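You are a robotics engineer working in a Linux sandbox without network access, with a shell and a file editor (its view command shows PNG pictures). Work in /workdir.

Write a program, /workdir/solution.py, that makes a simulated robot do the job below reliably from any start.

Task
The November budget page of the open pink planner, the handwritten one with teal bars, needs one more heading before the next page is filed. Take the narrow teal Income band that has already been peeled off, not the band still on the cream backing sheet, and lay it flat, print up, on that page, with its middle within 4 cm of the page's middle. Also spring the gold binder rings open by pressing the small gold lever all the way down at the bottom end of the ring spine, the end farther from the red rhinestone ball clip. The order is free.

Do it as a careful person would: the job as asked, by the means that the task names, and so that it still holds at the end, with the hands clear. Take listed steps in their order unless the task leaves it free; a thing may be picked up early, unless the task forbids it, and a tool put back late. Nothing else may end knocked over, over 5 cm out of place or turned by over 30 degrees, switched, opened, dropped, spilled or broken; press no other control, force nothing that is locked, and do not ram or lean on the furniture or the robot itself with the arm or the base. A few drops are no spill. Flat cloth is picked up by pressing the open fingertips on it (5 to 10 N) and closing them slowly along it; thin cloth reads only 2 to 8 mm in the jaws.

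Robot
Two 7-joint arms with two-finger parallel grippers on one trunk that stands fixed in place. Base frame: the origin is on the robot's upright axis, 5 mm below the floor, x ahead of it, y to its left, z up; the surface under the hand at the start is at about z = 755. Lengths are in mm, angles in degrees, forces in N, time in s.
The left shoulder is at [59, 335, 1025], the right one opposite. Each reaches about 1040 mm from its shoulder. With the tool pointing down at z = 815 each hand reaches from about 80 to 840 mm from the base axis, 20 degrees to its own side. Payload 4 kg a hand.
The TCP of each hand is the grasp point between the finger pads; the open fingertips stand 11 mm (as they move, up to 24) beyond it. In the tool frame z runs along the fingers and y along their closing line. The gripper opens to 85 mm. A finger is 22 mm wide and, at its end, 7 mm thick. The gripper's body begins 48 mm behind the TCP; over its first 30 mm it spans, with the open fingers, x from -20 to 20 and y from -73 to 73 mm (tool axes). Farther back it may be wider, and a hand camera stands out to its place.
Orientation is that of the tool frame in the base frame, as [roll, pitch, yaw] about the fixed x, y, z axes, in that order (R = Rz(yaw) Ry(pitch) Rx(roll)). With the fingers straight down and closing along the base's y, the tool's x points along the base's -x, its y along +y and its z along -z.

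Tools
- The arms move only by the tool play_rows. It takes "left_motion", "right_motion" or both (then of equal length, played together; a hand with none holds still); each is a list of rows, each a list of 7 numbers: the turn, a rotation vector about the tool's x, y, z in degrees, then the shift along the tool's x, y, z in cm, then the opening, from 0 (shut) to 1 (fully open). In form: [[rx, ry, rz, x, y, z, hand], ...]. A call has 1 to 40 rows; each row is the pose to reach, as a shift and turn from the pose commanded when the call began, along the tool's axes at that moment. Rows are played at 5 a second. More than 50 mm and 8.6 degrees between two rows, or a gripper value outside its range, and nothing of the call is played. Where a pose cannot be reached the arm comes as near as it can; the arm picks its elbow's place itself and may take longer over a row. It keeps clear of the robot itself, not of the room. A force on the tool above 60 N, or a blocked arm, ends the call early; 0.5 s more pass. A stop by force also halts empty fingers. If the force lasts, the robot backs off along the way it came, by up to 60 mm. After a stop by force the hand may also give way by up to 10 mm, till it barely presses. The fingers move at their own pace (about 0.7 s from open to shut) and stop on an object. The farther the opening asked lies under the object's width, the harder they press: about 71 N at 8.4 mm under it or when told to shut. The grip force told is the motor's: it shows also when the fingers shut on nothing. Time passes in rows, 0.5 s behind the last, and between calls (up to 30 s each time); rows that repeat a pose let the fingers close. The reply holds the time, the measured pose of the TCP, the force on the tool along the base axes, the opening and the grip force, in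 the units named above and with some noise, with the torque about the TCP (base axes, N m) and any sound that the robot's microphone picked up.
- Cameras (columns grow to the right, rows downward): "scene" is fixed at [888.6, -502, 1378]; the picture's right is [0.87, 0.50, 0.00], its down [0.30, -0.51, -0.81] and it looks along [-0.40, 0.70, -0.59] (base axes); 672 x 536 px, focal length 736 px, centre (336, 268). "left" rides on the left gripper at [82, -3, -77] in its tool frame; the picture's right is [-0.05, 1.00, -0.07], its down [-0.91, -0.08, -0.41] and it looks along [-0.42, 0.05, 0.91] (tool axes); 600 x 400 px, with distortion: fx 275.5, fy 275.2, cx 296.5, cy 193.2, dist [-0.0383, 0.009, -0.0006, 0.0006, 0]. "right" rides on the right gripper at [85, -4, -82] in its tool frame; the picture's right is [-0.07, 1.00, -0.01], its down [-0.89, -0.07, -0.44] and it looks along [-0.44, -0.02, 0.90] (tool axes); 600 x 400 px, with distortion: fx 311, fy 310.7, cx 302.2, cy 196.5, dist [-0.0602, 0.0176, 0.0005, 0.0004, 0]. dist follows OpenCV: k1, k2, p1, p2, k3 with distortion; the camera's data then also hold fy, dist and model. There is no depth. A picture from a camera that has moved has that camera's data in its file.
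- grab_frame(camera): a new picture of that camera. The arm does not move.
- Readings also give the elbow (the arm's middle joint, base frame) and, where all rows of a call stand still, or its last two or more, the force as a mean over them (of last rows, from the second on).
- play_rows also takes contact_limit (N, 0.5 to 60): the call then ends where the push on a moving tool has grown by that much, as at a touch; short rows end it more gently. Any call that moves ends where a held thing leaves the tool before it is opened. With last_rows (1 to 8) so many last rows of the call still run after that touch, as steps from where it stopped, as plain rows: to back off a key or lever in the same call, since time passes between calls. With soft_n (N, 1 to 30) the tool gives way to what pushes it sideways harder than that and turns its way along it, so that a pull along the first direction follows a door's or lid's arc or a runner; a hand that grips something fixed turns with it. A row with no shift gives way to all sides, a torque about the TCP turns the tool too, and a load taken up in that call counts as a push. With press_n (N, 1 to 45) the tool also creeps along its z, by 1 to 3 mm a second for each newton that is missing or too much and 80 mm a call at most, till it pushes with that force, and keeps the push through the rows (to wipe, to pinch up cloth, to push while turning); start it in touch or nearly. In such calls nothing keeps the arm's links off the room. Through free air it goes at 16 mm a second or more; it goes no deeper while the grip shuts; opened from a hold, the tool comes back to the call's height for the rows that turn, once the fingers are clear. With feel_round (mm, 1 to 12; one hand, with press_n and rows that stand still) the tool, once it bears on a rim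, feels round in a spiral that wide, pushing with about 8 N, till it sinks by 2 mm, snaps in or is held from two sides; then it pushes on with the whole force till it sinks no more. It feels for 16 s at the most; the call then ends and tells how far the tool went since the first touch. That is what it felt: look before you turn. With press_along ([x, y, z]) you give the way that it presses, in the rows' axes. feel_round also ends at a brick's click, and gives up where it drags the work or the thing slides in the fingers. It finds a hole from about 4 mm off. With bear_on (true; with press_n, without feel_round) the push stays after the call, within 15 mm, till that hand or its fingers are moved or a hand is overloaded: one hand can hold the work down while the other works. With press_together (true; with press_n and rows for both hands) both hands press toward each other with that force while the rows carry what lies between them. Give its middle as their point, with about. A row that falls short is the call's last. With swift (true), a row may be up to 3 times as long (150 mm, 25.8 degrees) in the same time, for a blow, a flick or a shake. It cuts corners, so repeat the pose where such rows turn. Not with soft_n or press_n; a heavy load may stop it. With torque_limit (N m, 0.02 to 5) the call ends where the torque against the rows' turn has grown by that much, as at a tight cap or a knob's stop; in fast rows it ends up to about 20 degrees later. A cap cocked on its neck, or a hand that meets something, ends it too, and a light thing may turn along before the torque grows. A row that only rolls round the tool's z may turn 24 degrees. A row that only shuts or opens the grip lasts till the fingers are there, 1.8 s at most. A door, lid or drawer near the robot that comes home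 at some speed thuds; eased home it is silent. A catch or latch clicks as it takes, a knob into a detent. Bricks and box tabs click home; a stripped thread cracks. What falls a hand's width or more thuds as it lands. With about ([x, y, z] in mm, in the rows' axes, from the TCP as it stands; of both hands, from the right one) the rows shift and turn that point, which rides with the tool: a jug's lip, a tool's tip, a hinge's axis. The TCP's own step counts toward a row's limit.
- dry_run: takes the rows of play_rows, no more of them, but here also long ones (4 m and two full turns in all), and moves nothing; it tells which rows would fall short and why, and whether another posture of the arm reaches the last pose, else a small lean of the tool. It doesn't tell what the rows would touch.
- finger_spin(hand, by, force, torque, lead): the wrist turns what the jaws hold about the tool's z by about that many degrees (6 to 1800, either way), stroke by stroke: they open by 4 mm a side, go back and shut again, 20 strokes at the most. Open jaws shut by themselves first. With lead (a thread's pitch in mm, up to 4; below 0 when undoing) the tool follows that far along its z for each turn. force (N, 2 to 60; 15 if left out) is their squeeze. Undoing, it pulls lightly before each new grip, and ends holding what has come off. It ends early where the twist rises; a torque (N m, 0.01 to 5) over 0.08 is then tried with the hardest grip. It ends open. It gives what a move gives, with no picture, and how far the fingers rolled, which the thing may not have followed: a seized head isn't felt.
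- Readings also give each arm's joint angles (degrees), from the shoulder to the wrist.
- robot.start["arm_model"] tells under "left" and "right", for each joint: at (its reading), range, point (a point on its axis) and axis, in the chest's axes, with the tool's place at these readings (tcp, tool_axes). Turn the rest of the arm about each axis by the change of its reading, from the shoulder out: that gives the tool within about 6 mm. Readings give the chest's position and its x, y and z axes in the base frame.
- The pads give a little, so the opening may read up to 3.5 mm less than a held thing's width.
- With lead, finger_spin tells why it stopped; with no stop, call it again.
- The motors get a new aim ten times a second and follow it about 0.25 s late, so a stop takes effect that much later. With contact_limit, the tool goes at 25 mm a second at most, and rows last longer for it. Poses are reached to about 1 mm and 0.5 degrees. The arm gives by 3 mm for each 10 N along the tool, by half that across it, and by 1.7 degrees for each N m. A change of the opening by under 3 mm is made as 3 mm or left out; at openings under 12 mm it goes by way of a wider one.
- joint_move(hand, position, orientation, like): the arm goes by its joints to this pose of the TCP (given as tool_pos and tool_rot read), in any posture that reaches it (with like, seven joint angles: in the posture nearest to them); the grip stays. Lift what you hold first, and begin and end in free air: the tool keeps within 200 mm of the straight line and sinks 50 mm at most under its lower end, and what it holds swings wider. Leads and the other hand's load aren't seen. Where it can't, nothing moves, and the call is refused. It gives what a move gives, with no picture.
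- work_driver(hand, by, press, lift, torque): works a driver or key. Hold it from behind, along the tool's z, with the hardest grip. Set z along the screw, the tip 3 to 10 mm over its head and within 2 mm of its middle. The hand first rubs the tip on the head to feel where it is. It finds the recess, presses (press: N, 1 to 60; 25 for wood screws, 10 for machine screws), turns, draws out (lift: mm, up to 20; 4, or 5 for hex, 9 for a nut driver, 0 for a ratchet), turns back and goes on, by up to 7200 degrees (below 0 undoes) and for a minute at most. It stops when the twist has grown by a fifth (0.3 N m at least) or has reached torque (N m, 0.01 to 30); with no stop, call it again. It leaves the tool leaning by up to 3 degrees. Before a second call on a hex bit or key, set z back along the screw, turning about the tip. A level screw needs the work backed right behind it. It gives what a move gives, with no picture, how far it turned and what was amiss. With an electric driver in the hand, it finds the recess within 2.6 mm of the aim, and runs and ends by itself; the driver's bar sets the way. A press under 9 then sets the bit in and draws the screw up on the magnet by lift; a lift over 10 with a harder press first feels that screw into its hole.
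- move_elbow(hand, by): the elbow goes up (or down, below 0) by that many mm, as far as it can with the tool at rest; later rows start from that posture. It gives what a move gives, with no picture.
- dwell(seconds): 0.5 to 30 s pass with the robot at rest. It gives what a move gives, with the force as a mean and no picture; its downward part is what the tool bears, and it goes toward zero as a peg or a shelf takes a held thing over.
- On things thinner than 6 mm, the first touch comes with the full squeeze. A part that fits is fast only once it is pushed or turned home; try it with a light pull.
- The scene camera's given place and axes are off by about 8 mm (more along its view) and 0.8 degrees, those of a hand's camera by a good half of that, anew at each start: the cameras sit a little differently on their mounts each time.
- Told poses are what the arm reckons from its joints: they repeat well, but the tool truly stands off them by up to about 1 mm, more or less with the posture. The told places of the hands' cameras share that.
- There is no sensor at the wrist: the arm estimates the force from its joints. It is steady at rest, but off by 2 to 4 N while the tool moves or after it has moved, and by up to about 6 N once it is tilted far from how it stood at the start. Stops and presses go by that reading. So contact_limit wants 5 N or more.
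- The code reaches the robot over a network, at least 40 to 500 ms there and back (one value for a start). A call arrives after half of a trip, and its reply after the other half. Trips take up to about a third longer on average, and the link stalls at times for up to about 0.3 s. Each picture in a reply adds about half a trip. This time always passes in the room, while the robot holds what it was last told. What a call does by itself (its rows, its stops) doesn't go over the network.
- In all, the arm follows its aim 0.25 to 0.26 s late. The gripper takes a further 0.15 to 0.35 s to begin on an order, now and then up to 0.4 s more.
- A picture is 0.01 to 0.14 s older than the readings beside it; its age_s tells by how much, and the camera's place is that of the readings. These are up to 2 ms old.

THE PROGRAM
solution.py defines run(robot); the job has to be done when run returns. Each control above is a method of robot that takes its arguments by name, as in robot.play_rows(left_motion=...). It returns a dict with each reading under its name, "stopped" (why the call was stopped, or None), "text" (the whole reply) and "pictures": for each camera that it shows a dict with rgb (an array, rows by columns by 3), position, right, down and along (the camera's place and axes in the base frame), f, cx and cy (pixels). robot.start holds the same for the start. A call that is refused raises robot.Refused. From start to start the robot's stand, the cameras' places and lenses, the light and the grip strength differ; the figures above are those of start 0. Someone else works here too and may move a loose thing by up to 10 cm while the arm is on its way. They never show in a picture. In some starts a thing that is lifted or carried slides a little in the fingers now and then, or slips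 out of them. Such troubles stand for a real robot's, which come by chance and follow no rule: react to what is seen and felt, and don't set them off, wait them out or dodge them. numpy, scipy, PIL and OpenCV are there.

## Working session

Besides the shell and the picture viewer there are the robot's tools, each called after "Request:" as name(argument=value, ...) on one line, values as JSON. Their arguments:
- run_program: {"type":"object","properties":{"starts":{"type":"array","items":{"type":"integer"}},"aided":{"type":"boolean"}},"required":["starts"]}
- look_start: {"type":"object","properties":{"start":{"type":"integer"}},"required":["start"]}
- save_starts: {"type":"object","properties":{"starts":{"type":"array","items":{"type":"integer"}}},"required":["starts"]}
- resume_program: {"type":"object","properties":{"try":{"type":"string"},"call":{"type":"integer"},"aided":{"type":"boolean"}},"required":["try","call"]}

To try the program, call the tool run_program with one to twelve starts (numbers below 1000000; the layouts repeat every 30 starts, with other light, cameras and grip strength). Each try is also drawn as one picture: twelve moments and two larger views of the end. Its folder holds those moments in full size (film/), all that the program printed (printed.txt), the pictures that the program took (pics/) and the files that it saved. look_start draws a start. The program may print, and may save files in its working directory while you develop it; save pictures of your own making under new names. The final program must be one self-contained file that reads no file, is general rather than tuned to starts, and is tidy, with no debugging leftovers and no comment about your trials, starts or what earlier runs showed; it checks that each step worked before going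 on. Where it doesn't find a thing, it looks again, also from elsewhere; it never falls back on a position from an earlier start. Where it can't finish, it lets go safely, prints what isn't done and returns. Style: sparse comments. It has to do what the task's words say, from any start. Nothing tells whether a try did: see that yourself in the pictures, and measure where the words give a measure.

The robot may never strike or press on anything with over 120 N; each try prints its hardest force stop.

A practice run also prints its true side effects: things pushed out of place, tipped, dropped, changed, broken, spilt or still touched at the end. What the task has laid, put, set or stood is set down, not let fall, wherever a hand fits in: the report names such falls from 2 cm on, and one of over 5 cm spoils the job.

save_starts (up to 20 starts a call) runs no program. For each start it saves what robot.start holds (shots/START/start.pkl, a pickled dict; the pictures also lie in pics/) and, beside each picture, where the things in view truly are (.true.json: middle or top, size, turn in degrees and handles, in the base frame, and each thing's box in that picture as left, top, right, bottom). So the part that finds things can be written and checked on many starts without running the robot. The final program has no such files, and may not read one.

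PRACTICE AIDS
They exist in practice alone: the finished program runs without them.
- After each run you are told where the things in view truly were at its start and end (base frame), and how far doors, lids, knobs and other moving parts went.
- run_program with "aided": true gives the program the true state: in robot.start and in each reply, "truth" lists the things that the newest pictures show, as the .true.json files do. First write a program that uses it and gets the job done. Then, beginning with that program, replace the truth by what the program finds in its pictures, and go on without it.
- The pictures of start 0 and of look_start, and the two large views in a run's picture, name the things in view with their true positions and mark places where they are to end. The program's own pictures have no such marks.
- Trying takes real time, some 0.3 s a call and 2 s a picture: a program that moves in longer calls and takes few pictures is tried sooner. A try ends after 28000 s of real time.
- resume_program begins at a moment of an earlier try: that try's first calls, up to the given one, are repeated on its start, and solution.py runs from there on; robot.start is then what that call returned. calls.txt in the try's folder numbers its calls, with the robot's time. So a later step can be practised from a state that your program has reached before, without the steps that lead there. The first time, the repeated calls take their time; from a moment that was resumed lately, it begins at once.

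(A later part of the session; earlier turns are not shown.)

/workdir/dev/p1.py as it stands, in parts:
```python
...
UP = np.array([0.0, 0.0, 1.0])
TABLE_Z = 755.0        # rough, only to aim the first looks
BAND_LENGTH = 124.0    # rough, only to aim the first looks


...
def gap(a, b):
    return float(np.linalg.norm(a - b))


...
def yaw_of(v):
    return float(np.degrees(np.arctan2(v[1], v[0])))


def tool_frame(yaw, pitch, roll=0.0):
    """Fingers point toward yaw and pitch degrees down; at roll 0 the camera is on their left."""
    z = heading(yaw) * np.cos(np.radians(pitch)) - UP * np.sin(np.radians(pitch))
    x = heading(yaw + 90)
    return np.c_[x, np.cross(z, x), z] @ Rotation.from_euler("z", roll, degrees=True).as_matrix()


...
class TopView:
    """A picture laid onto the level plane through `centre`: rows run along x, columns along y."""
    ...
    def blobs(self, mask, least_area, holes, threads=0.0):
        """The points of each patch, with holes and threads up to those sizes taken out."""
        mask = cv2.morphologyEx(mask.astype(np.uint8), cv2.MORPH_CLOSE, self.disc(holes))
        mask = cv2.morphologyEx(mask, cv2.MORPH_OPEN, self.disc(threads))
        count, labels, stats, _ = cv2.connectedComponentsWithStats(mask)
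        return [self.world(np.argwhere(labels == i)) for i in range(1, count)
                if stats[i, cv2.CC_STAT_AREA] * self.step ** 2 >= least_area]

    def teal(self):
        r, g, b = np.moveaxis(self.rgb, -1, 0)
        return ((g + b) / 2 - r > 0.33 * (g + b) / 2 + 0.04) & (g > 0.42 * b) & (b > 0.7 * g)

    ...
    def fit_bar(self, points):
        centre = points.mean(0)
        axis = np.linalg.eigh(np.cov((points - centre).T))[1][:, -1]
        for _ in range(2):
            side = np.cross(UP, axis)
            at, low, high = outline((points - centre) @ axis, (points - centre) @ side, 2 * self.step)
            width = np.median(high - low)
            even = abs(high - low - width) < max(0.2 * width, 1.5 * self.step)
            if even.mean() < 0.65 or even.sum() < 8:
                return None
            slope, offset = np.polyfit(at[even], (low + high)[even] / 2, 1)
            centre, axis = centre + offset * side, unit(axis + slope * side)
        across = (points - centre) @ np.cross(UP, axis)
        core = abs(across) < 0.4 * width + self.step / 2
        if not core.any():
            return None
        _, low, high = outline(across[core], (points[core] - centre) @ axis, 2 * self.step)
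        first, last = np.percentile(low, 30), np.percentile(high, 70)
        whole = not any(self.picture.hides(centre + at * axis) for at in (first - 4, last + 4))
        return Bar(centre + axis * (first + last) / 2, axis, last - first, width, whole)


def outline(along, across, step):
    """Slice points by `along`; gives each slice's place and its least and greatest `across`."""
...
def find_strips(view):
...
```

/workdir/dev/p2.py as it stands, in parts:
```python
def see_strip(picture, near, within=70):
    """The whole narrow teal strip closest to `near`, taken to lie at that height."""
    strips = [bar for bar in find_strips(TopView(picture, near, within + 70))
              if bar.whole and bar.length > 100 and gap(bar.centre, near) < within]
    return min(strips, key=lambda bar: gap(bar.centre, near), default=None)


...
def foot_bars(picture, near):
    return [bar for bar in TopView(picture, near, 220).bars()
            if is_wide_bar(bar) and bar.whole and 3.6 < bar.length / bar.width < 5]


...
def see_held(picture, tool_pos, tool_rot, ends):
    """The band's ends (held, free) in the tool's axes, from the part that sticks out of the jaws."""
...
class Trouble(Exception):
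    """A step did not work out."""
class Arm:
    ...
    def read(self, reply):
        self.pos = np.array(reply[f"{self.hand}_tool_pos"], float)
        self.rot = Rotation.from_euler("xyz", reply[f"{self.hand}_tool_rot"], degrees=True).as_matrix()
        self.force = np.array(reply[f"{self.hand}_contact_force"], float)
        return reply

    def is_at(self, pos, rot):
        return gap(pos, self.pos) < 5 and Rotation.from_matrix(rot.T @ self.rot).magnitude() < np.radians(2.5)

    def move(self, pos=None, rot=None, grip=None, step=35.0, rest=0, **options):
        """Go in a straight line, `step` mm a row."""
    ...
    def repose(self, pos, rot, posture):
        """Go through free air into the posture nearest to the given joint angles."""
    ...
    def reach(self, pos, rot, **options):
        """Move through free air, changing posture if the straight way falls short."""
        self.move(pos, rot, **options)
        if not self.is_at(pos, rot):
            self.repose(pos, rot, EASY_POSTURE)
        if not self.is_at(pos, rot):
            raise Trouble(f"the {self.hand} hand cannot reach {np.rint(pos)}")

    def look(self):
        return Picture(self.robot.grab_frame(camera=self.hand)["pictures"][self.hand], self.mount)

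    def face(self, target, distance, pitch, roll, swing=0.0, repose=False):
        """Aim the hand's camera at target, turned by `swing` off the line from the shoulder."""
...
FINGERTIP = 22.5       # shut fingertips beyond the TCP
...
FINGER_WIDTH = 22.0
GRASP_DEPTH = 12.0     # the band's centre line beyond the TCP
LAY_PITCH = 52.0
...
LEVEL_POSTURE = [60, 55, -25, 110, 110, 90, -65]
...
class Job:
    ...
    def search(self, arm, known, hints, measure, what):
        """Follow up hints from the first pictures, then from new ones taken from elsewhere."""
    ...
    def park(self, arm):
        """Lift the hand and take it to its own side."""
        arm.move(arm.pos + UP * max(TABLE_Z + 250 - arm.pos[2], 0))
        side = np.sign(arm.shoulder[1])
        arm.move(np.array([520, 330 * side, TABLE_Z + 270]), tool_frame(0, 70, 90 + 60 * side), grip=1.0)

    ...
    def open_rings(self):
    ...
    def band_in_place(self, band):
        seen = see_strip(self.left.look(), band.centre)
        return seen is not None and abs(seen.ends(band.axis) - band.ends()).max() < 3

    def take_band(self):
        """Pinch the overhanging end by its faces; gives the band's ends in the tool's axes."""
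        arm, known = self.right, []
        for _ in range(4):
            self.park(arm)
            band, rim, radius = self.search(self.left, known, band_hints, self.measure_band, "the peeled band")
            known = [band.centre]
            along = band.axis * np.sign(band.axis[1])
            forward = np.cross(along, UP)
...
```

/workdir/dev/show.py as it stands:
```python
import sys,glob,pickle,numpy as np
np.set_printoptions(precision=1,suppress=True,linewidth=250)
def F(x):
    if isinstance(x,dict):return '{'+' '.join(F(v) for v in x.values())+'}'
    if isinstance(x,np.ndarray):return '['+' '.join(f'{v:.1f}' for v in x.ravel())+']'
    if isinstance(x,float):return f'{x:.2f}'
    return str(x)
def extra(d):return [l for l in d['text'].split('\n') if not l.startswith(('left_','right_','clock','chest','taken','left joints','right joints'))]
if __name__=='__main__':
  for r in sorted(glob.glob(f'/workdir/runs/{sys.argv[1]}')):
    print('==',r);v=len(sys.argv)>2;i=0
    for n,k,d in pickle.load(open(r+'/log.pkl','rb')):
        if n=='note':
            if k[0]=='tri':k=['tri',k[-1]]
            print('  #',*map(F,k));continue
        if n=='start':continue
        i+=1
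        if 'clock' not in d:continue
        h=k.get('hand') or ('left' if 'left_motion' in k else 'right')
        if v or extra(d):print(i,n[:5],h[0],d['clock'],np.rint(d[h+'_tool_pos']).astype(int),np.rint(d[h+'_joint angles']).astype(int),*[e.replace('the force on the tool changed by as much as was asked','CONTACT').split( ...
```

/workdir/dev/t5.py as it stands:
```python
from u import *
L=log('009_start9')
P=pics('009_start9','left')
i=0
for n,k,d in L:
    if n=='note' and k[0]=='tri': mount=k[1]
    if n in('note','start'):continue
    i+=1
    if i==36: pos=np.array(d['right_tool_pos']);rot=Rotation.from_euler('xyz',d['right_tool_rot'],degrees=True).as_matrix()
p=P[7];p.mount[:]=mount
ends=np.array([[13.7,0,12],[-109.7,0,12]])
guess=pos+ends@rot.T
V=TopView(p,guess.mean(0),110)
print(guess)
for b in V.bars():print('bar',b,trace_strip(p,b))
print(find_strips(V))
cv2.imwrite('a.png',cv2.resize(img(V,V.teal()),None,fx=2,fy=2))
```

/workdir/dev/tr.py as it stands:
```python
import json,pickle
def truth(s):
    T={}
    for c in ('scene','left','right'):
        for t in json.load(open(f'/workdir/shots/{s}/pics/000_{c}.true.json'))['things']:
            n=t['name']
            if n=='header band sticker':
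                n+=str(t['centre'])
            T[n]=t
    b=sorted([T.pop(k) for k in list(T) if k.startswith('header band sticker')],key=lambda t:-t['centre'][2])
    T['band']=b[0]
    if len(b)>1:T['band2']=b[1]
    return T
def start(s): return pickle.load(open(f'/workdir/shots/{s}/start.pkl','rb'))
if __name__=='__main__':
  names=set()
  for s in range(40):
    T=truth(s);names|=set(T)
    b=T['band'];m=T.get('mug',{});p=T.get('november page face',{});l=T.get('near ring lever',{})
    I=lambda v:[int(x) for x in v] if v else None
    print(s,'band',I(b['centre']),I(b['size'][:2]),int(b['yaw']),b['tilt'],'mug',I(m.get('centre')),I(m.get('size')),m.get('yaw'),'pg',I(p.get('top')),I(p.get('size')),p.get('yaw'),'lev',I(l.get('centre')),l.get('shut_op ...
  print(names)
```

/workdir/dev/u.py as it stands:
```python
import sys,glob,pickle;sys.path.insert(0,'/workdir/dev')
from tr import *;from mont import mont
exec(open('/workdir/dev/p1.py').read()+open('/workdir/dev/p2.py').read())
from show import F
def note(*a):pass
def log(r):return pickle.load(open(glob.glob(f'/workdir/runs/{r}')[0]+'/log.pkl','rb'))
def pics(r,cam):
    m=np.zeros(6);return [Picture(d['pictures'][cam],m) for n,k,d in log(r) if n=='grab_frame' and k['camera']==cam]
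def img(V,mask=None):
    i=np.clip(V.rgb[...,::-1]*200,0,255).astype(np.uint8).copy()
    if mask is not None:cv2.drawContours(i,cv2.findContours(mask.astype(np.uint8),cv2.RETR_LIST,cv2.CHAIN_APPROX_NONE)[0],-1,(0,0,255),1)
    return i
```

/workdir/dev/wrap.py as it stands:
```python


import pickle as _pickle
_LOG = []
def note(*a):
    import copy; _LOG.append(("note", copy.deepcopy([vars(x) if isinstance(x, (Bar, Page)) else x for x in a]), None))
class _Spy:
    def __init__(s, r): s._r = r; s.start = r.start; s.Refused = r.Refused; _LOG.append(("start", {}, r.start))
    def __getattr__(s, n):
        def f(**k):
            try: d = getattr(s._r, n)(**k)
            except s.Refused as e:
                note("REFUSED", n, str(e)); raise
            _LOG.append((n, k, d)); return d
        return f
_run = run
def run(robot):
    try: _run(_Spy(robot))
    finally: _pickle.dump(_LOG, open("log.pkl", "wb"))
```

View /workdir/dev/a.png

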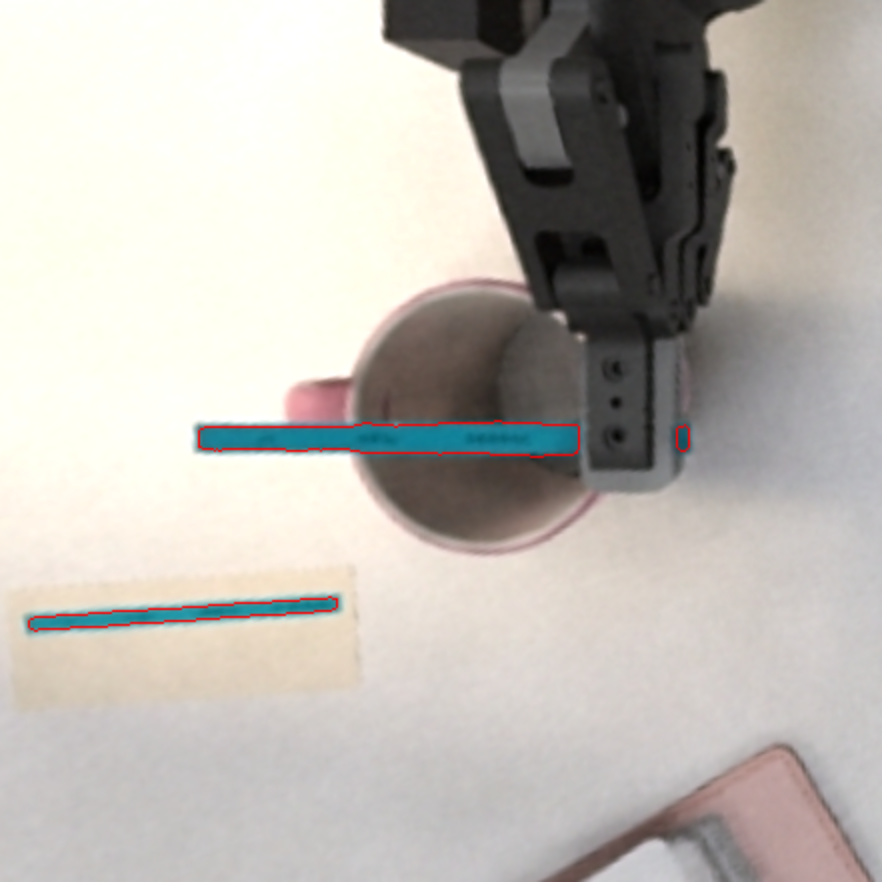

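```bash
cd /workdir/dev; cat >> t5.py <<'E'
for pts in V.blobs(V.teal(),100,3.5):
    print(len(pts),pts.mean(0),V.fit_bar(pts))
    centre = pts.mean(0)
    w,v=np.linalg.eigh(np.cov((pts - centre).T));print(w,v)
    axis=v[:,-1];side=np.cross(UP,axis)
    at,low,high=outline((pts-centre)@axis,(pts-centre)@side,1.0);print(high-low)
E
python3 t5.py
```

```text
[[419.4 140.1 875.3]
 [419.2  16.7 875.5]]
bar Bar(centre=array([462.6,  13.9, 875.4]), axis=array([-0.1,  1. ,  0. ]), length=np.float64(77.23448729405561), width=np.float64(3.059282040560805), whole=True) Bar(centre=array([462.6,  13.9, 875.4]), axis=array([-0.1,  1. ,  0. ]), length=np.float64(77.5), width=3.9337830543518066, whole=True)
[Bar(centre=array([462.6,  13.9, 875.4]), axis=array([-0.1,  1. ,  0. ]), length=np.float64(77.5), width=3.9337830543518066, whole=True)]
2746 [418.7  68.9 875.4] None
[  0.    4.6 737.2] [[ 0. -1.  0.]
 [ 0.  0.  1.]
 [ 1.  0.  0.]]
[4.  5.  5.5 5.5 6.  6.  6.  5.5 5.5 5.5 5.5 5.5 5.5 5.5 5.5 5.5 5.5 5.5 5.5 5.5 5.5 5.5 6.  6.  6.  6.  6.  6.  5.5 5.5 5.5 6.  5.5 5.5 5.5 5.5 5.5 5.5 6.  6.5 6.5 7.5 7.5 7.5 7.  7.  7.  7.  7.  7.  7.  7.  7.  7.  7.  7.  7.  7.  7.  7.  8.  8.
 7.5 7.5 7.5 7.5 7.5 7.5 7.5 7.5 7.5 7.5 7.5 8.  8.5 8.5 8.5 8.  8.  8.  8.  8.  8.  8.5 8.5 8.5 8.5 7.5 7.5 7.5 7.5 7.5 7.5 7.5 7.5 7. ]
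1149 [462.6  13.9 875.4] Bar(centre=array([462.6,  13.9, 875.4]), axis=array([-0.1,  1. ,  0. ]), length=np.float64(77.23448729405561), width=np.float64(3.059282040560805), whole=True)
[  0.    1.2 491.4] [[ 0.  -1.  -0.1]
 [ 0.  -0.1  1. ]
 [ 1.  -0.   0. ]]
[1.5 2.5 3.5 3.1 3.1 3.1 3.1 3.1 3.6 3.6 3.6 3.1 3.1 3.1 3.1 3.1 3.6 3.6 3.6 3.6 3.5 3.1 3.6 3.6 3.6 3.6 3.1 3.1 3.1 3.1 3.1 3.6 3.6 3.6 3.5 3.1 3.1 3.1 3.1 3.5 3.6 3.6 3.5 3.1 3.1 3.1 3.6 3.6 3.5 3.1 3.1 3.1 3.5 3.6 3.6 3.6 3.1 3.1 3.1 3.1 3.1 3.1
 3.6 3.6 3.6 3.1 3.1 3.1 3.1 3.6 3.6 3.6 3.1 3.1 3.1 3.1 3.5 2.5 2. ]
```

```bash
cd /workdir; python3 -c "
import cv2,numpy as np
a=[cv2.imread('/workdir/runs/009_start9/pics/%s_left.png'%n) for n in ('058','073')]
cv2.imwrite('/workdir/dev/a.png',cv2.resize(np.vstack(a),None,fx=1.5,fy=1.5))"; cat runs/009_start9/calls.txt | sed -n 28,42p; cd dev; python3 - <<'E'
from u import *
L=[x for x in log('009_start9') if x[0]!='note']
for t in L[0][2]['truth']:print(t)
print(L[36][2]['text'])
print([t for t in L[45][2]['truth'] if 'band' in t['name']])
E
```

```text
28 61.2 s grab_frame
29 68.5 s joint_move
30 69.7 s play_rows
31 69.8 s grab_frame
32 71.5 s play_rows
33 71.6 s grab_frame
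34 74.3 s play_rows
35 76.1 s play_rows
36 77.7 s play_rows
37 77.8 s grab_frame
38 79.8 s play_rows
39 80.8 s play_rows
40 81.6 s play_rows
41 84.1 s play_rows
42 85.5 s play_rows
{'name': 'header band sticker', 'centre': [420.0, 78.0, 834.0], 'size': [124.0, 8.0, 0.0], 'yaw': -90.0, 'tilt': 0, 'foot_top_z': [834.0, 834.0]}
{'name': 'november page face', 'top': [718.0, 97.0, 762.0], 'size': [132.0, 200.0], 'yaw': -59.0}
{'name': 'near ring lever', 'centre': [666.0, -31.0, 757.0], 'handles': [[664.0, -31.0, 758.0]], 'moves': 'turns', 'axis': [0.51, -0.86, 0.0], 'pivot': [673.0, -25.0, 754.0], 'now': 0.0, 'shut_open': [0.0, 27.0]}
{'name': 'divide key', 'centre': [554.0, 359.0, 761.0], 'moves': 'slides', 'axis': [0.0, 0.0, -1.0], 'now': -0.0, 'shut_open': [0.0, 2.0]}
{'name': 'times key', 'centre': [533.0, 365.0, 761.0], 'moves': 'slides', 'axis': [0.0, 0.0, -1.0], 'now': -0.0, 'shut_open': [0.0, 2.0]}
{'name': 'minus key', 'centre': [513.0, 371.0, 761.0], 'moves': 'slides', 'axis': [0.0, 0.0, -1.0], 'now': -0.0, 'shut_open': [0.0, 2.0]}
{'name': 'percent key', 'centre': [561.0, 382.0, 761.0], 'moves': 'slides', 'axis': [0.0, 0.0, -1.0], 'now': -0.0, 'shut_open': [0.0, 2.0]}
{'name': 'nine key', 'centre': [540.0, 388.0, 761.0], 'moves': 'slides', 'axis': [0.0, 0.0, -1.0], 'now': -0.0, 'shut_open': [0.0, 2.0]}
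{'name': 'plus key', 'centre': [492.0, 377.0, 761.0], 'moves': 'slides', 'axis': [0.0, 0.0, -1.0], 'now': -0.0, 'shut_open': [0.0, 2.0]}
{'name': 'six key', 'centre': [519.0, 394.0, 761.0], 'moves': 'slides', 'axis': [0.0, 0.0, -1.0], 'now': -0.0, 'shut_open': [0.0, 2.0]}
{'name': 'three key', 'centre': [499.0, 400.0, 761.0], 'moves': 'slides', 'axis': [0.0, 0.0, -1.0], 'now': -0.0, 'shut_open': [0.0, 2.0]}
{'name': 'off key', 'centre': [567.0, 404.0, 761.0], 'moves': 'slides', 'axis': [0.0, 0.0, -1.0], 'now': -0.0, 'shut_open': [0.0, 2.0]}
{'name': 'eight key', 'centre': [546.0, 410.0, 761.0], 'moves': 'slides', 'axis': [0.0, 0.0, -1.0], 'now': -0.0, 'shut_open': [0.0, 2.0]}
{'name': 'equals key', 'centre': [471.0, 383.0, 761.0], 'moves': 'slides', 'axis': [0.0, 0.0, -1.0], 'now': -0.0, 'shut_open': [0.0, 2.0]}
{'name': 'five key', 'centre': [526.0, 416.0, 761.0], 'moves': 'slides', 'axis': [0.0, 0.0, -1.0], 'now': -0.0, 'shut_open': [0.0, 2.0]}
{'name': 'calculator', 'centre': [541.0, 400.0, 753.0], 'size': [106.0, 158.0, 14.0], 'yaw': -106.0, 'tilt': 0, 'foot_top_z': [746.0, 760.0]}
clock: 77.7
left_tool_pos: [375.6, 214.7, 991.7]
left_tool_rot: [179.9, -37.7, -80.1]
left_contact_force: [0.6, 1.0, 0.2]
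left_wrist_torque: [-0.2, 0.0, -0.08]
left_grip_width: 85.0
left_grasp_force: 0.1
left_joint angles: [-14.0, 7.5, 0.4, 123.4, -44.1, 61.4, 120.7]
left_elbow: [112.0, 349.1, 1442.0]
right_tool_pos: [407.4, 126.4, 875.3]
right_tool_rot: [90.0, 0.1, 89.9]
right_contact_force: [-0.5, 2.6, -2.3]
right_wrist_torque: [0.1, -0.11, -0.91]
right_grip_width: 0.0
right_grasp_force: 39.0
right_joint angles: [80.0, 68.6, -7.6, 99.2, 98.5, 95.3, -76.7]
right_elbow: [132.9, 53.9, 1179.0]
right joints allow a turn about the tool's z of: [100.0, -250.0]
chest position: [-0.1, -0.0, 1024.9]
chest axes: [[1.0, 0.0, 0.0], [0.0, 1.0, 0.0], [0.0, 0.0, 1.0]]
[{'name': 'header band sticker', 'centre': [347.0, 13.0, 746.0], 'size': [124.0, 8.0, 0.0], 'yaw': -106.0, 'tilt': 180, 'foot_top_z': [746.0, 746.0]}, {'name': 'header band sticker', 'centre': [509.0, -92.0, 747.0], 'size': [124.0, 8.0, 0.0], 'yaw': -86.0, 'tilt': 0, 'foot_top_z': [747.0, 747.0]}]
```

View /workdir/dev/a.png

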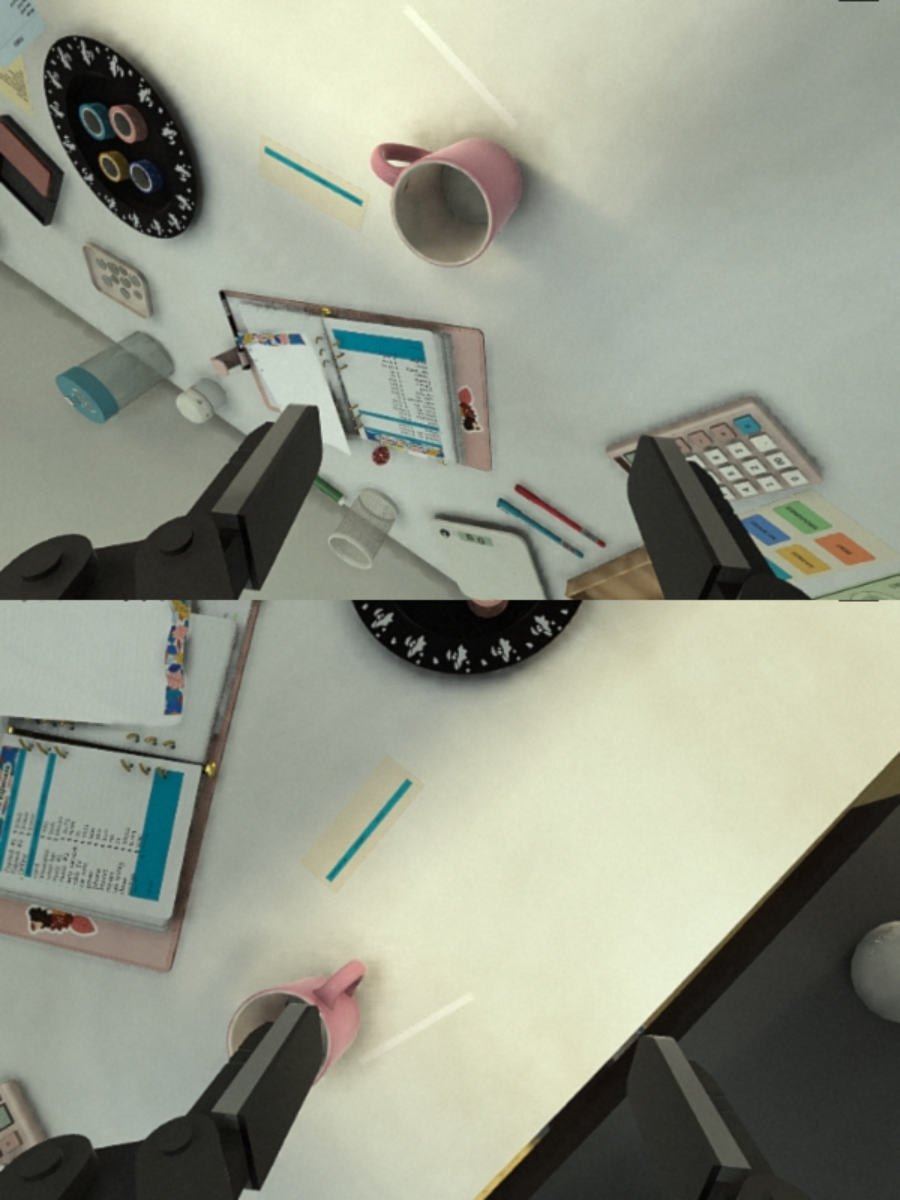

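```bash
cd /workdir/dev; cat tr.py; python3 - <<'E'
from u import *
import json,collections
c=collections.Counter()
for s in range(40):
    for f in glob.glob(f'/workdir/shots/{s}/pics/*scene.true.json'):
        d=json.load(open(f))
        d=d if isinstance(d,list) else d.get('things',d)
        for t in d:
            if 'band' in t['name']:c[(t['name'],t['tilt'],t['centre'][2]>800)]+=1
            if s==9 and 'key' not in t['name']:print({k:v for k,v in t.items() if k in('name','centre','top','size','yaw')})
print(c)
E
```

```text
import json,pickle
def truth(s):
    T={}
    for c in ('scene','left','right'):
        for t in json.load(open(f'/workdir/shots/{s}/pics/000_{c}.true.json'))['things']:
            n=t['name']
            if n=='header band sticker':
                n+=str(t['centre'])
            T[n]=t
    b=sorted([T.pop(k) for k in list(T) if k.startswith('header band sticker')],key=lambda t:-t['centre'][2])
    T['band']=b[0]
    if len(b)>1:T['band2']=b[1]
    return T
def start(s): return pickle.load(open(f'/workdir/shots/{s}/start.pkl','rb'))
if __name__=='__main__':
  names=set()
  for s in range(40):
    T=truth(s);names|=set(T)
    b=T['band'];m=T.get('mug',{});p=T.get('november page face',{});l=T.get('near ring lever',{})
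    I=lambda v:[int(x) for x in v] if v else None
    print(s,'band',I(b['centre']),I(b['size'][:2]),int(b['yaw']),b['tilt'],'mug',I(m.get('centre')),I(m.get('size')),m.get('yaw'),'pg',I(p.get('top')),I(p.get('size')),p.get('yaw'),'lev',I(l.get('centre')),l.get('shut_open',[0,0])[1])
  print(names)
{'name': 'header band sticker', 'centre': [420.0, 78.0, 834.0], 'size': [124.0, 8.0, 0.0], 'yaw': -90.0}
{'name': 'november page face', 'top': [718.0, 97.0, 762.0], 'size': [132.0, 200.0], 'yaw': -59.0}
{'name': 'near ring lever', 'centre': [666.0, -31.0, 757.0]}
{'name': 'calculator', 'centre': [541.0, 400.0, 753.0], 'size': [106.0, 158.0, 14.0], 'yaw': -106.0}
Counter({('header band sticker', 0, True): 40, ('header band sticker', 0, False): 21})
```

```bash
cd /workdir/dev; python3 - <<'E'
s=open('p1.py').read()
s=s.replace('''BAND_LENGTH = 124.0    # rough, only to aim the first looks
''','')
s=s.replace("max(0.2 * width, 1.5 * self.step)","max(0.2 * width, 2.6)")
open('p1.py','w').write(s)
s=open('p2.py').read()
a=s.index("    def take_band(self)")
s=s[:a]+'''    def holding(self, ends):
        """The band's ends in the right tool's axes, or None if looks from two places show empty jaws."""
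        held = see_held(self.left.look(), self.right.pos, self.right.rot, ends)
        if held is None:
            self.left.move(self.left.pos + [40, 0, 40])
            held = see_held(self.left.look(), self.right.pos, self.right.rot, ends)
        note("held", ends, held)
        return held

    def take_band(self):
        """Pinch the overhanging end by its faces; gives the band's ends in the tool's axes."""
        arm, known = self.right, []
        for _ in range(4):
            self.park(arm)
            band, rim, radius = self.search(self.left, known, band_hints, self.measure_band, "the peeled band")
            known = [band.centre]
            along = band.axis * np.sign(band.axis[1])
            forward = np.cross(along, UP)
            free, end = band.ends(along)
            behind = max((rim - band.centre) @ forward - (FINGERTIP - GRASP_DEPTH), 0)
            room = (end - rim) @ along - np.sqrt(max(radius ** 2 - behind ** 2, 0))
            inset = np.clip(room - FINGER_WIDTH / 2 - 6, 0, 16)
            note("band", band.centre, yaw_of(along), band.length, rim, radius, room, inset)
            rot = tool_frame(yaw_of(forward), 0)
            grasp = end - inset * along - GRASP_DEPTH * forward
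            ends = (np.array([end, free]) - grasp) @ rot
            grasp = grasp + 1.5 * UP
            ready = grasp - 50 * forward
            arm.repose(ready + 120 * UP - 60 * along, tool_frame(yaw_of(forward), 20), LEVEL_POSTURE)
            arm.move(ready + 60 * UP, rot, grip=0.35)
            if self.band_in_place(band):
                arm.move(ready, rot, step=15)
                if self.band_in_place(band):
                    arm.move(grasp, rot, step=8, contact_limit=10)
                    if arm.is_at(grasp, rot):
                        arm.move(grip=0.0, rest=2)
                        arm.move(grasp + 40 * UP, rot, step=10)
                        held = self.holding(ends)
                        if held is not None and abs(held[1, 0] - ends[1, 0]) < 20:
                            return held
                        arm.move(grasp, rot, step=8, contact_limit=10)
                        arm.move(grip=0.35, rest=2)
                    arm.move(arm.pos - 50 * forward, rot, step=8)
                arm.move(ready + 60 * UP, rot, step=15)
            self.park(self.left)
        raise Trouble("the band could not be taken")

    def lay_band(self, held):
        arm, page = self.right, self.page
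        swing = yaw_of(-page.outward) - yaw_of(page.middle - self.left.shoulder)
        self.left.face(page.middle - 30 * page.upward + 30 * UP, 340, 45, 90, swing)
        arm.move(arm.pos + 75 * UP, step=20)
        rot = tool_frame(yaw_of(page.upward), LAY_PITCH)
        arm.reach(page.middle - rot @ held.mean(0) + 120 * UP - 110 * page.upward, rot)
        picture = self.left.look()
        note("page again", [bar.centre - page.foot.mean(0) for bar in foot_bars(picture, page.foot.mean(0))],
             see_held(picture, arm.pos, arm.rot, held), [gap(s.centre, page.middle) for s in find_strips(TopView(picture, page.middle, 140))])
        spot = page.middle - 2 * page.upward - rot @ held.mean(0)
        arm.move(spot + 35 * UP, rot, step=20)
        note("low", see_held(self.left.look(), arm.pos, arm.rot, held))
        arm.move(spot, rot, step=1.5, contact_limit=6)
        note("down", arm.pos - spot, arm.force)
        arm.move(arm.pos + 3 * UP)
        arm.move(grip=0.16, rest=3)
        arm.move(arm.pos - 25 * page.upward + 5 * UP, step=5)
        arm.move(spot + 120 * UP - 110 * page.upward, rot)
        note("laid", see_strip(self.left.look(), page.middle))


def run(robot):
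    job = Job(robot)
    try:
        job.open_rings()
        job.lay_band(job.take_band())
    except Trouble as why:
        print(why)
'''
open('p2.py','w').write(s)
E
cd ..; cat dev/p1.py dev/p2.py dev/wrap.py > solution.py; cd dev; python3 t5.py | head -5; ls
```

```text
[[419.4 140.1 875.3]
 [419.2  16.7 875.5]]
bar Bar(centre=array([418.7,  65.4, 875.4]), axis=array([0., 1., 0.]), length=np.float64(95.00420762131378), width=np.float64(7.001658193426168), whole=True) Bar(centre=array([418.7,  65.4, 875.4]), axis=array([0., 1., 0.]), length=np.float64(95.5), width=6.950260639190674, whole=True)
bar Bar(centre=array([462.6,  13.9, 875.4]), axis=array([-0.1,  1. ,  0. ]), length=np.float64(77.23465455283454), width=np.float64(3.05941404487057), whole=True) Bar(centre=array([462.6,  13.9, 875.4]), axis=array([-0.1,  1. ,  0. ]), length=np.float64(77.5), width=3.9356496334075928, whole=True)
[Bar(centre=array([418.7,  65.4, 875.4]), axis=array([0., 1., 0.]), length=np.float64(95.5), width=6.950260639190674, whole=True), Bar(centre=array([462.6,  13.9, 875.4]), axis=array([-0.1,  1. ,  0. ]), length=np.float64(77.5), width=3.9356496334075928, whole=True)]
a.png
b.png
e1.py
e2.py
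e3.py
kin.py
lib0.py
m2.py
mont.py
p1.py
p2.py
pm.py
sc0.png
sc1.png
sc2.png
sc3.png
sc4.png
show.py
t1.py
t2.py
t3.py
t4.py
t5.py
tr.py
u.py
wrap.py
```

Request:
run_program(starts=[9,10,11,12,13,14,15,16,17,18,19,21], aided=true)

```text
start 9: the program ran to its end; ended at 99 s after 49 calls; force stops 0; side effects: none; picture: runs/010_start9/film.png
truly, at the start (base frame, mm): header band sticker middle [420.0, 78.0, 834.0], turned -90.0 degrees; november page face top [718.0, 97.0, 762.0], turned -59.0 degrees; near ring lever middle [666.0, -31.0, 757.0], turned to 0.0 degrees (shut 0.0, open 27.0); divide key middle [554.0, 359.0, 761.0], slid to -0.0 (shut 0.0, open 2.0); times key middle [533.0, 365.0, 761.0], slid to -0.0 (shut 0.0, open 2.0); minus key middle [513.0, 371.0, 761.0], slid to -0.0 (shut 0.0, open 2.0); percent key middle [561.0, 382.0, 761.0], slid to -0.0 (shut 0.0, open 2.0); nine key middle [540.0, 388.0, 761.0], slid to -0.0 (shut 0.0, open 2.0); plus key middle [492.0, 377.0, 761.0], slid to -0.0 (shut 0.0, open 2.0); six key middle [519.0, 394.0, 761.0], slid to -0.0 (shut 0.0, open 2.0); three key middle [499.0, 400.0, 761.0], slid to -0.0 (shut 0.0, open 2.0); off key middle [567.0, 404.0, 761.0], slid to -0.0 (shut 0.0, open 2.0); eight key middle [546.0, 410.0, 761.0], slid to -0.0 (shut 0.0, open 2.0); equals key middle [471.0, 383.0, 761.0], slid to -0.0 (shut 0.0, open 2.0); five key middle [526.0, 416.0, 761.0], slid to -0.0 (shut 0.0, open 2.0); calculator middle [541.0, 400.0, 753.0], turned -106.0 degrees
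truly, at the end (base frame, mm): header band sticker middle [717.0, 97.0, 762.0], turned -62.0 degrees; november page face top [718.0, 97.0, 762.0], turned -59.0 degrees; near ring lever middle [665.0, -31.0, 753.0], turned to 27.0 degrees (shut 0.0, open 27.0); november budget page edge middle [699.0, 119.0, 761.0], turned to 0.0 degrees (shut -50.0, open 50.0); october budget page edge middle [699.0, 120.0, 761.0], turned to -0.1 degrees (shut -50.0, open 50.0); filed pages middle [716.0, 100.0, 755.0], turned to -0.2 degrees (shut 0.0, open 178.0); planner front cover middle [703.0, 126.0, 748.0], turned to -0.0 degrees (shut 90.0, open 0.0); november budget page middle [739.0, 57.0, 762.0], turned to -0.4 degrees (shut 0.0, open 180.0); oak leaf sticker middle [678.0, 187.0, 750.0], turned -59.0 degrees; mug middle [420.0, 50.0, 790.0], turned -90.0 degrees; binder rings middle [752.0, 38.0, 761.0], turned to 30.0 degrees (shut 0.0, open 30.0); planner spine middle [759.0, 29.0, 749.0], turned to -0.0 degrees (shut 0.0, open 90.0); ring halves middle [767.0, 14.0, 761.0], turned to 30.0 degrees (shut 0.0, open 30.0); header backing sheet middle [519.0, -92.0, 746.0], turned -86.0 degrees; header band sticker middle [509.0, -92.0, 747.0], turned -86.0 degrees; leaf sticker strip middle [736.0, -58.0, 763.0], turned -49.0 degrees
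truly, parts that move: near ring lever turns from 0 (shut) to 27 (open) degrees: 0 at the start, 0 to 27 on the way, 27 at the end; divide key slides from 0 (shut) to 2 (open) mm: -0 at the start, -0 to -0 on the way, -0 at the end; times key slides from 0 (shut) to 2 (open) mm: -0 at the start, -0 to -0 on the way, -0 at the end; minus key slides from 0 (shut) to 2 (open) mm: -0 at the start, -0 to -0 on the way, -0 at the end; percent key slides from 0 (shut) to 2 (open) mm: -0 at the start, -0 to -0 on the way, -0 at the end; nine key slides from 0 (shut) to 2 (open) mm: -0 at the start, -0 to -0 on the way, -0 at the end; plus key slides from 0 (shut) to 2 (open) mm: -0 at the start, -0 to -0 on the way, -0 at the end; six key slides from 0 (shut) to 2 (open) mm: -0 at the start, -0 to -0 on the way, -0 at the end

start 10: the program ran to its end; ended at 99 s after 49 calls; force stops 0; side effects: none; picture: runs/010_start10/film.png
truly, at the start (base frame, mm): header band sticker middle [455.0, 11.0, 841.0], turned -91.0 degrees; november page face top [753.0, 26.0, 763.0], turned -60.0 degrees; near ring lever middle [700.0, -100.0, 759.0], turned to 0.0 degrees (shut 0.0, open 27.0); header band sticker middle [542.0, -160.0, 748.0], turned -87.0 degrees; header backing sheet middle [552.0, -161.0, 748.0], turned -87.0 degrees; mug middle [454.0, -16.0, 794.0], turned -91.0 degrees; equals key middle [504.0, 267.0, 763.0], slid to -0.0 (shut 0.0, open 2.0); plus key middle [524.0, 258.0, 763.0], slid to -0.0 (shut 0.0, open 2.0); point key middle [514.0, 289.0, 763.0], slid to -0.0 (shut 0.0, open 2.0); minus key middle [543.0, 249.0, 763.0], slid to -0.0 (shut 0.0, open 2.0); three key middle [534.0, 280.0, 763.0], slid to -0.0 (shut 0.0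, open 2.0); six key middle [553.0, 271.0, 763.0], slid to -0.0 (shut 0.0, open 2.0); double zero key middle [524.0, 310.0, 763.0], slid to -0.0 (shut 0.0, open 2.0); times key middle [563.0, 240.0, 763.0], slid to -0.0 (shut 0.0, open 2.0); two key middle [544.0, 301.0, 763.0], slid to -0.0 (shut 0.0, open 2.0); nine key middle [573.0, 262.0, 763.0], slid to -0.0 (shut 0.0, open 2.0)
truly, at the end (base frame, mm): header band sticker middle [753.0, 26.0, 763.0], turned -64.0 degrees; november page face top [753.0, 26.0, 763.0], turned -60.0 degrees; near ring lever middle [699.0, -101.0, 755.0], turned to 27.0 degrees (shut 0.0, open 27.0); november budget page edge middle [734.0, 49.0, 763.0], turned to 0.0 degrees (shut -50.0, open 50.0); october budget page edge middle [734.0, 50.0, 762.0], turned to -0.1 degrees (shut -50.0, open 50.0); filed pages middle [752.0, 30.0, 756.0], turned to -0.2 degrees (shut 0.0, open 178.0); planner front cover middle [738.0, 56.0, 749.0], turned to -0.0 degrees (shut 90.0, open 0.0); november budget page middle [774.0, -14.0, 763.0], turned to -0.4 degrees (shut 0.0, open 180.0); oak leaf sticker middle [715.0, 117.0, 752.0], turned -60.0 degrees; mug middle [454.0, -16.0, 794.0], turned -91.0 degrees; binder rings middle [787.0, -32.0, 762.0], turned to 30.0 degrees (shut 0.0, open 30.0); planner spine middle [794.0, -42.0, 751.0], turned to -0.0 degrees (shut 0.0, open 90.0); ring halves middle [801.0, -57.0, 762.0], turned to 30.0 degrees (shut 0.0, open 30.0); header backing sheet middle [552.0, -161.0, 748.0], turned -87.0 degrees; divide key middle [582.0, 231.0, 763.0], slid to -0.0 (shut 0.0, open 2.0); leaf sticker strip middle [770.0, -129.0, 764.0], turned -50.0 degrees
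truly, parts that move: near ring lever turns from 0 (shut) to 27 (open) degrees: 0 at the start, 0 to 27 on the way, 27 at the end; equals key slides from 0 (shut) to 2 (open) mm: -0 at the start, -0 to -0 on the way, -0 at the end; plus key slides from 0 (shut) to 2 (open) mm: -0 at the start, -0 to -0 on the way, -0 at the end; point key slides from 0 (shut) to 2 (open) mm: -0 at the start, -0 to -0 on the way, -0 at the end; minus key slides from 0 (shut) to 2 (open) mm: -0 at the start, -0 to -0 on the way, -0 at the end; three key slides from 0 (shut) to 2 (open) mm: -0 at the start, -0 to -0 on the way, -0 at the end; six key slides from 0 (shut) to 2 (open) mm: -0 at the start, -0 to -0 on the way, -0 at the end; double zero key slides from 0 (shut) to 2 (open) mm: -0 at the start, -0 to -0 on the way, -0 at the end

start 11: the program ran to its end; ended at 83 s after 49 calls; force stops 0; side effects: none; picture: runs/010_start11/film.png
truly, at the start (base frame, mm): header band sticker middle [466.0, 75.0, 847.0], turned -94.0 degrees; november page face top [764.0, 74.0, 774.0], turned -63.0 degrees; near ring lever middle [704.0, -50.0, 770.0], turned to 0.0 degrees (shut 0.0, open 27.0); header band sticker middle [543.0, -101.0, 760.0], turned -90.0 degrees; header backing sheet middle [553.0, -101.0, 759.0], turned -90.0 degrees; washi tape roll middle [601.0, -272.0, 769.0], turned -82.0 degrees; mug middle [464.0, 48.0, 803.0], turned -94.0 degrees; equals key middle [552.0, 332.0, 774.0], slid to -0.0 (shut 0.0, open 2.0); plus key middle [572.0, 338.0, 774.0], slid to -0.0 (shut 0.0, open 2.0); point key middle [545.0, 354.0, 774.0], slid to -0.0 (shut 0.0, open 2.0); patterned tray middle [625.0, -301.0, 766.0], turned -51.0 degrees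; washi tape roll middle [659.0, -284.0, 768.0], turned 68.0 degrees; washi tape roll middle [595.0, -323.0, 768.0], turned -32.0 degrees; three key middle [565.0, 360.0, 774.0], slid to -0.0 (shut 0.0, open 2.0); minus key middle [593.0, 344.0, 774.0], slid to -0.0 (shut 0.0, open 2.0); double zero key middle [538.0, 377.0, 774.0], slid to -0.0 (shut 0.0, open 2.0)
truly, at the end (base frame, mm): header band sticker middle [766.0, 74.0, 775.0], turned -66.0 degrees; november page face top [764.0, 74.0, 774.0], turned -63.0 degrees; near ring lever middle [703.0, -50.0, 766.0], turned to 27.0 degrees (shut 0.0, open 27.0); november budget page edge middle [747.0, 98.0, 774.0], turned to 0.0 degrees (shut -50.0, open 50.0); october budget page edge middle [747.0, 98.0, 773.0], turned to -0.1 degrees (shut -50.0, open 50.0); filed pages middle [763.0, 77.0, 768.0], turned to -0.2 degrees (shut 0.0, open 178.0); planner front cover middle [751.0, 104.0, 761.0], turned to -0.0 degrees (shut 90.0, open 0.0); november budget page middle [783.0, 32.0, 774.0], turned to -0.4 degrees (shut 0.0, open 180.0); oak leaf sticker middle [731.0, 166.0, 763.0], turned -63.0 degrees; mug middle [464.0, 48.0, 803.0], turned -94.0 degrees; binder rings middle [795.0, 13.0, 773.0], turned to 30.0 degrees (shut 0.0, open 30.0); planner spine middle [801.0, 3.0, 762.0], turned to -0.0 degrees (shut 0.0, open 90.0); ring halves middle [807.0, -12.0, 773.0], turned to 30.0 degrees (shut 0.0, open 30.0); leaf sticker strip middle [772.0, -82.0, 776.0], turned -53.0 degrees; header backing sheet middle [553.0, -101.0, 759.0], turned -90.0 degrees; header band sticker middle [543.0, -101.0, 760.0], turned -90.0 degrees
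truly, parts that move: near ring lever turns from 0 (shut) to 27 (open) degrees: 0 at the start, 0 to 27 on the way, 27 at the end; equals key slides from 0 (shut) to 2 (open) mm: -0 at the start, -0 to -0 on the way, -0 at the end; plus key slides from 0 (shut) to 2 (open) mm: -0 at the start, -0 to -0 on the way, -0 at the end; point key slides from 0 (shut) to 2 (open) mm: -0 at the start, -0 to -0 on the way, -0 at the end; three key slides from 0 (shut) to 2 (open) mm: -0 at the start, -0 to -0 on the way, -0 at the end; minus key slides from 0 (shut) to 2 (open) mm: -0 at the start, -0 to -0 on the way, -0 at the end; double zero key slides from 0 (shut) to 2 (open) mm: -0 at the start, -0 to -0 on the way, -0 at the end; november budget page edge turns from -50 (shut) to 50 (open) degrees: 0 at the start, 0 to 0.1 on the way, 0 at the end

start 12: the program ran to its end; ended at 106 s after 49 calls; force stops 0; side effects: none; picture: runs/010_start12/film.png
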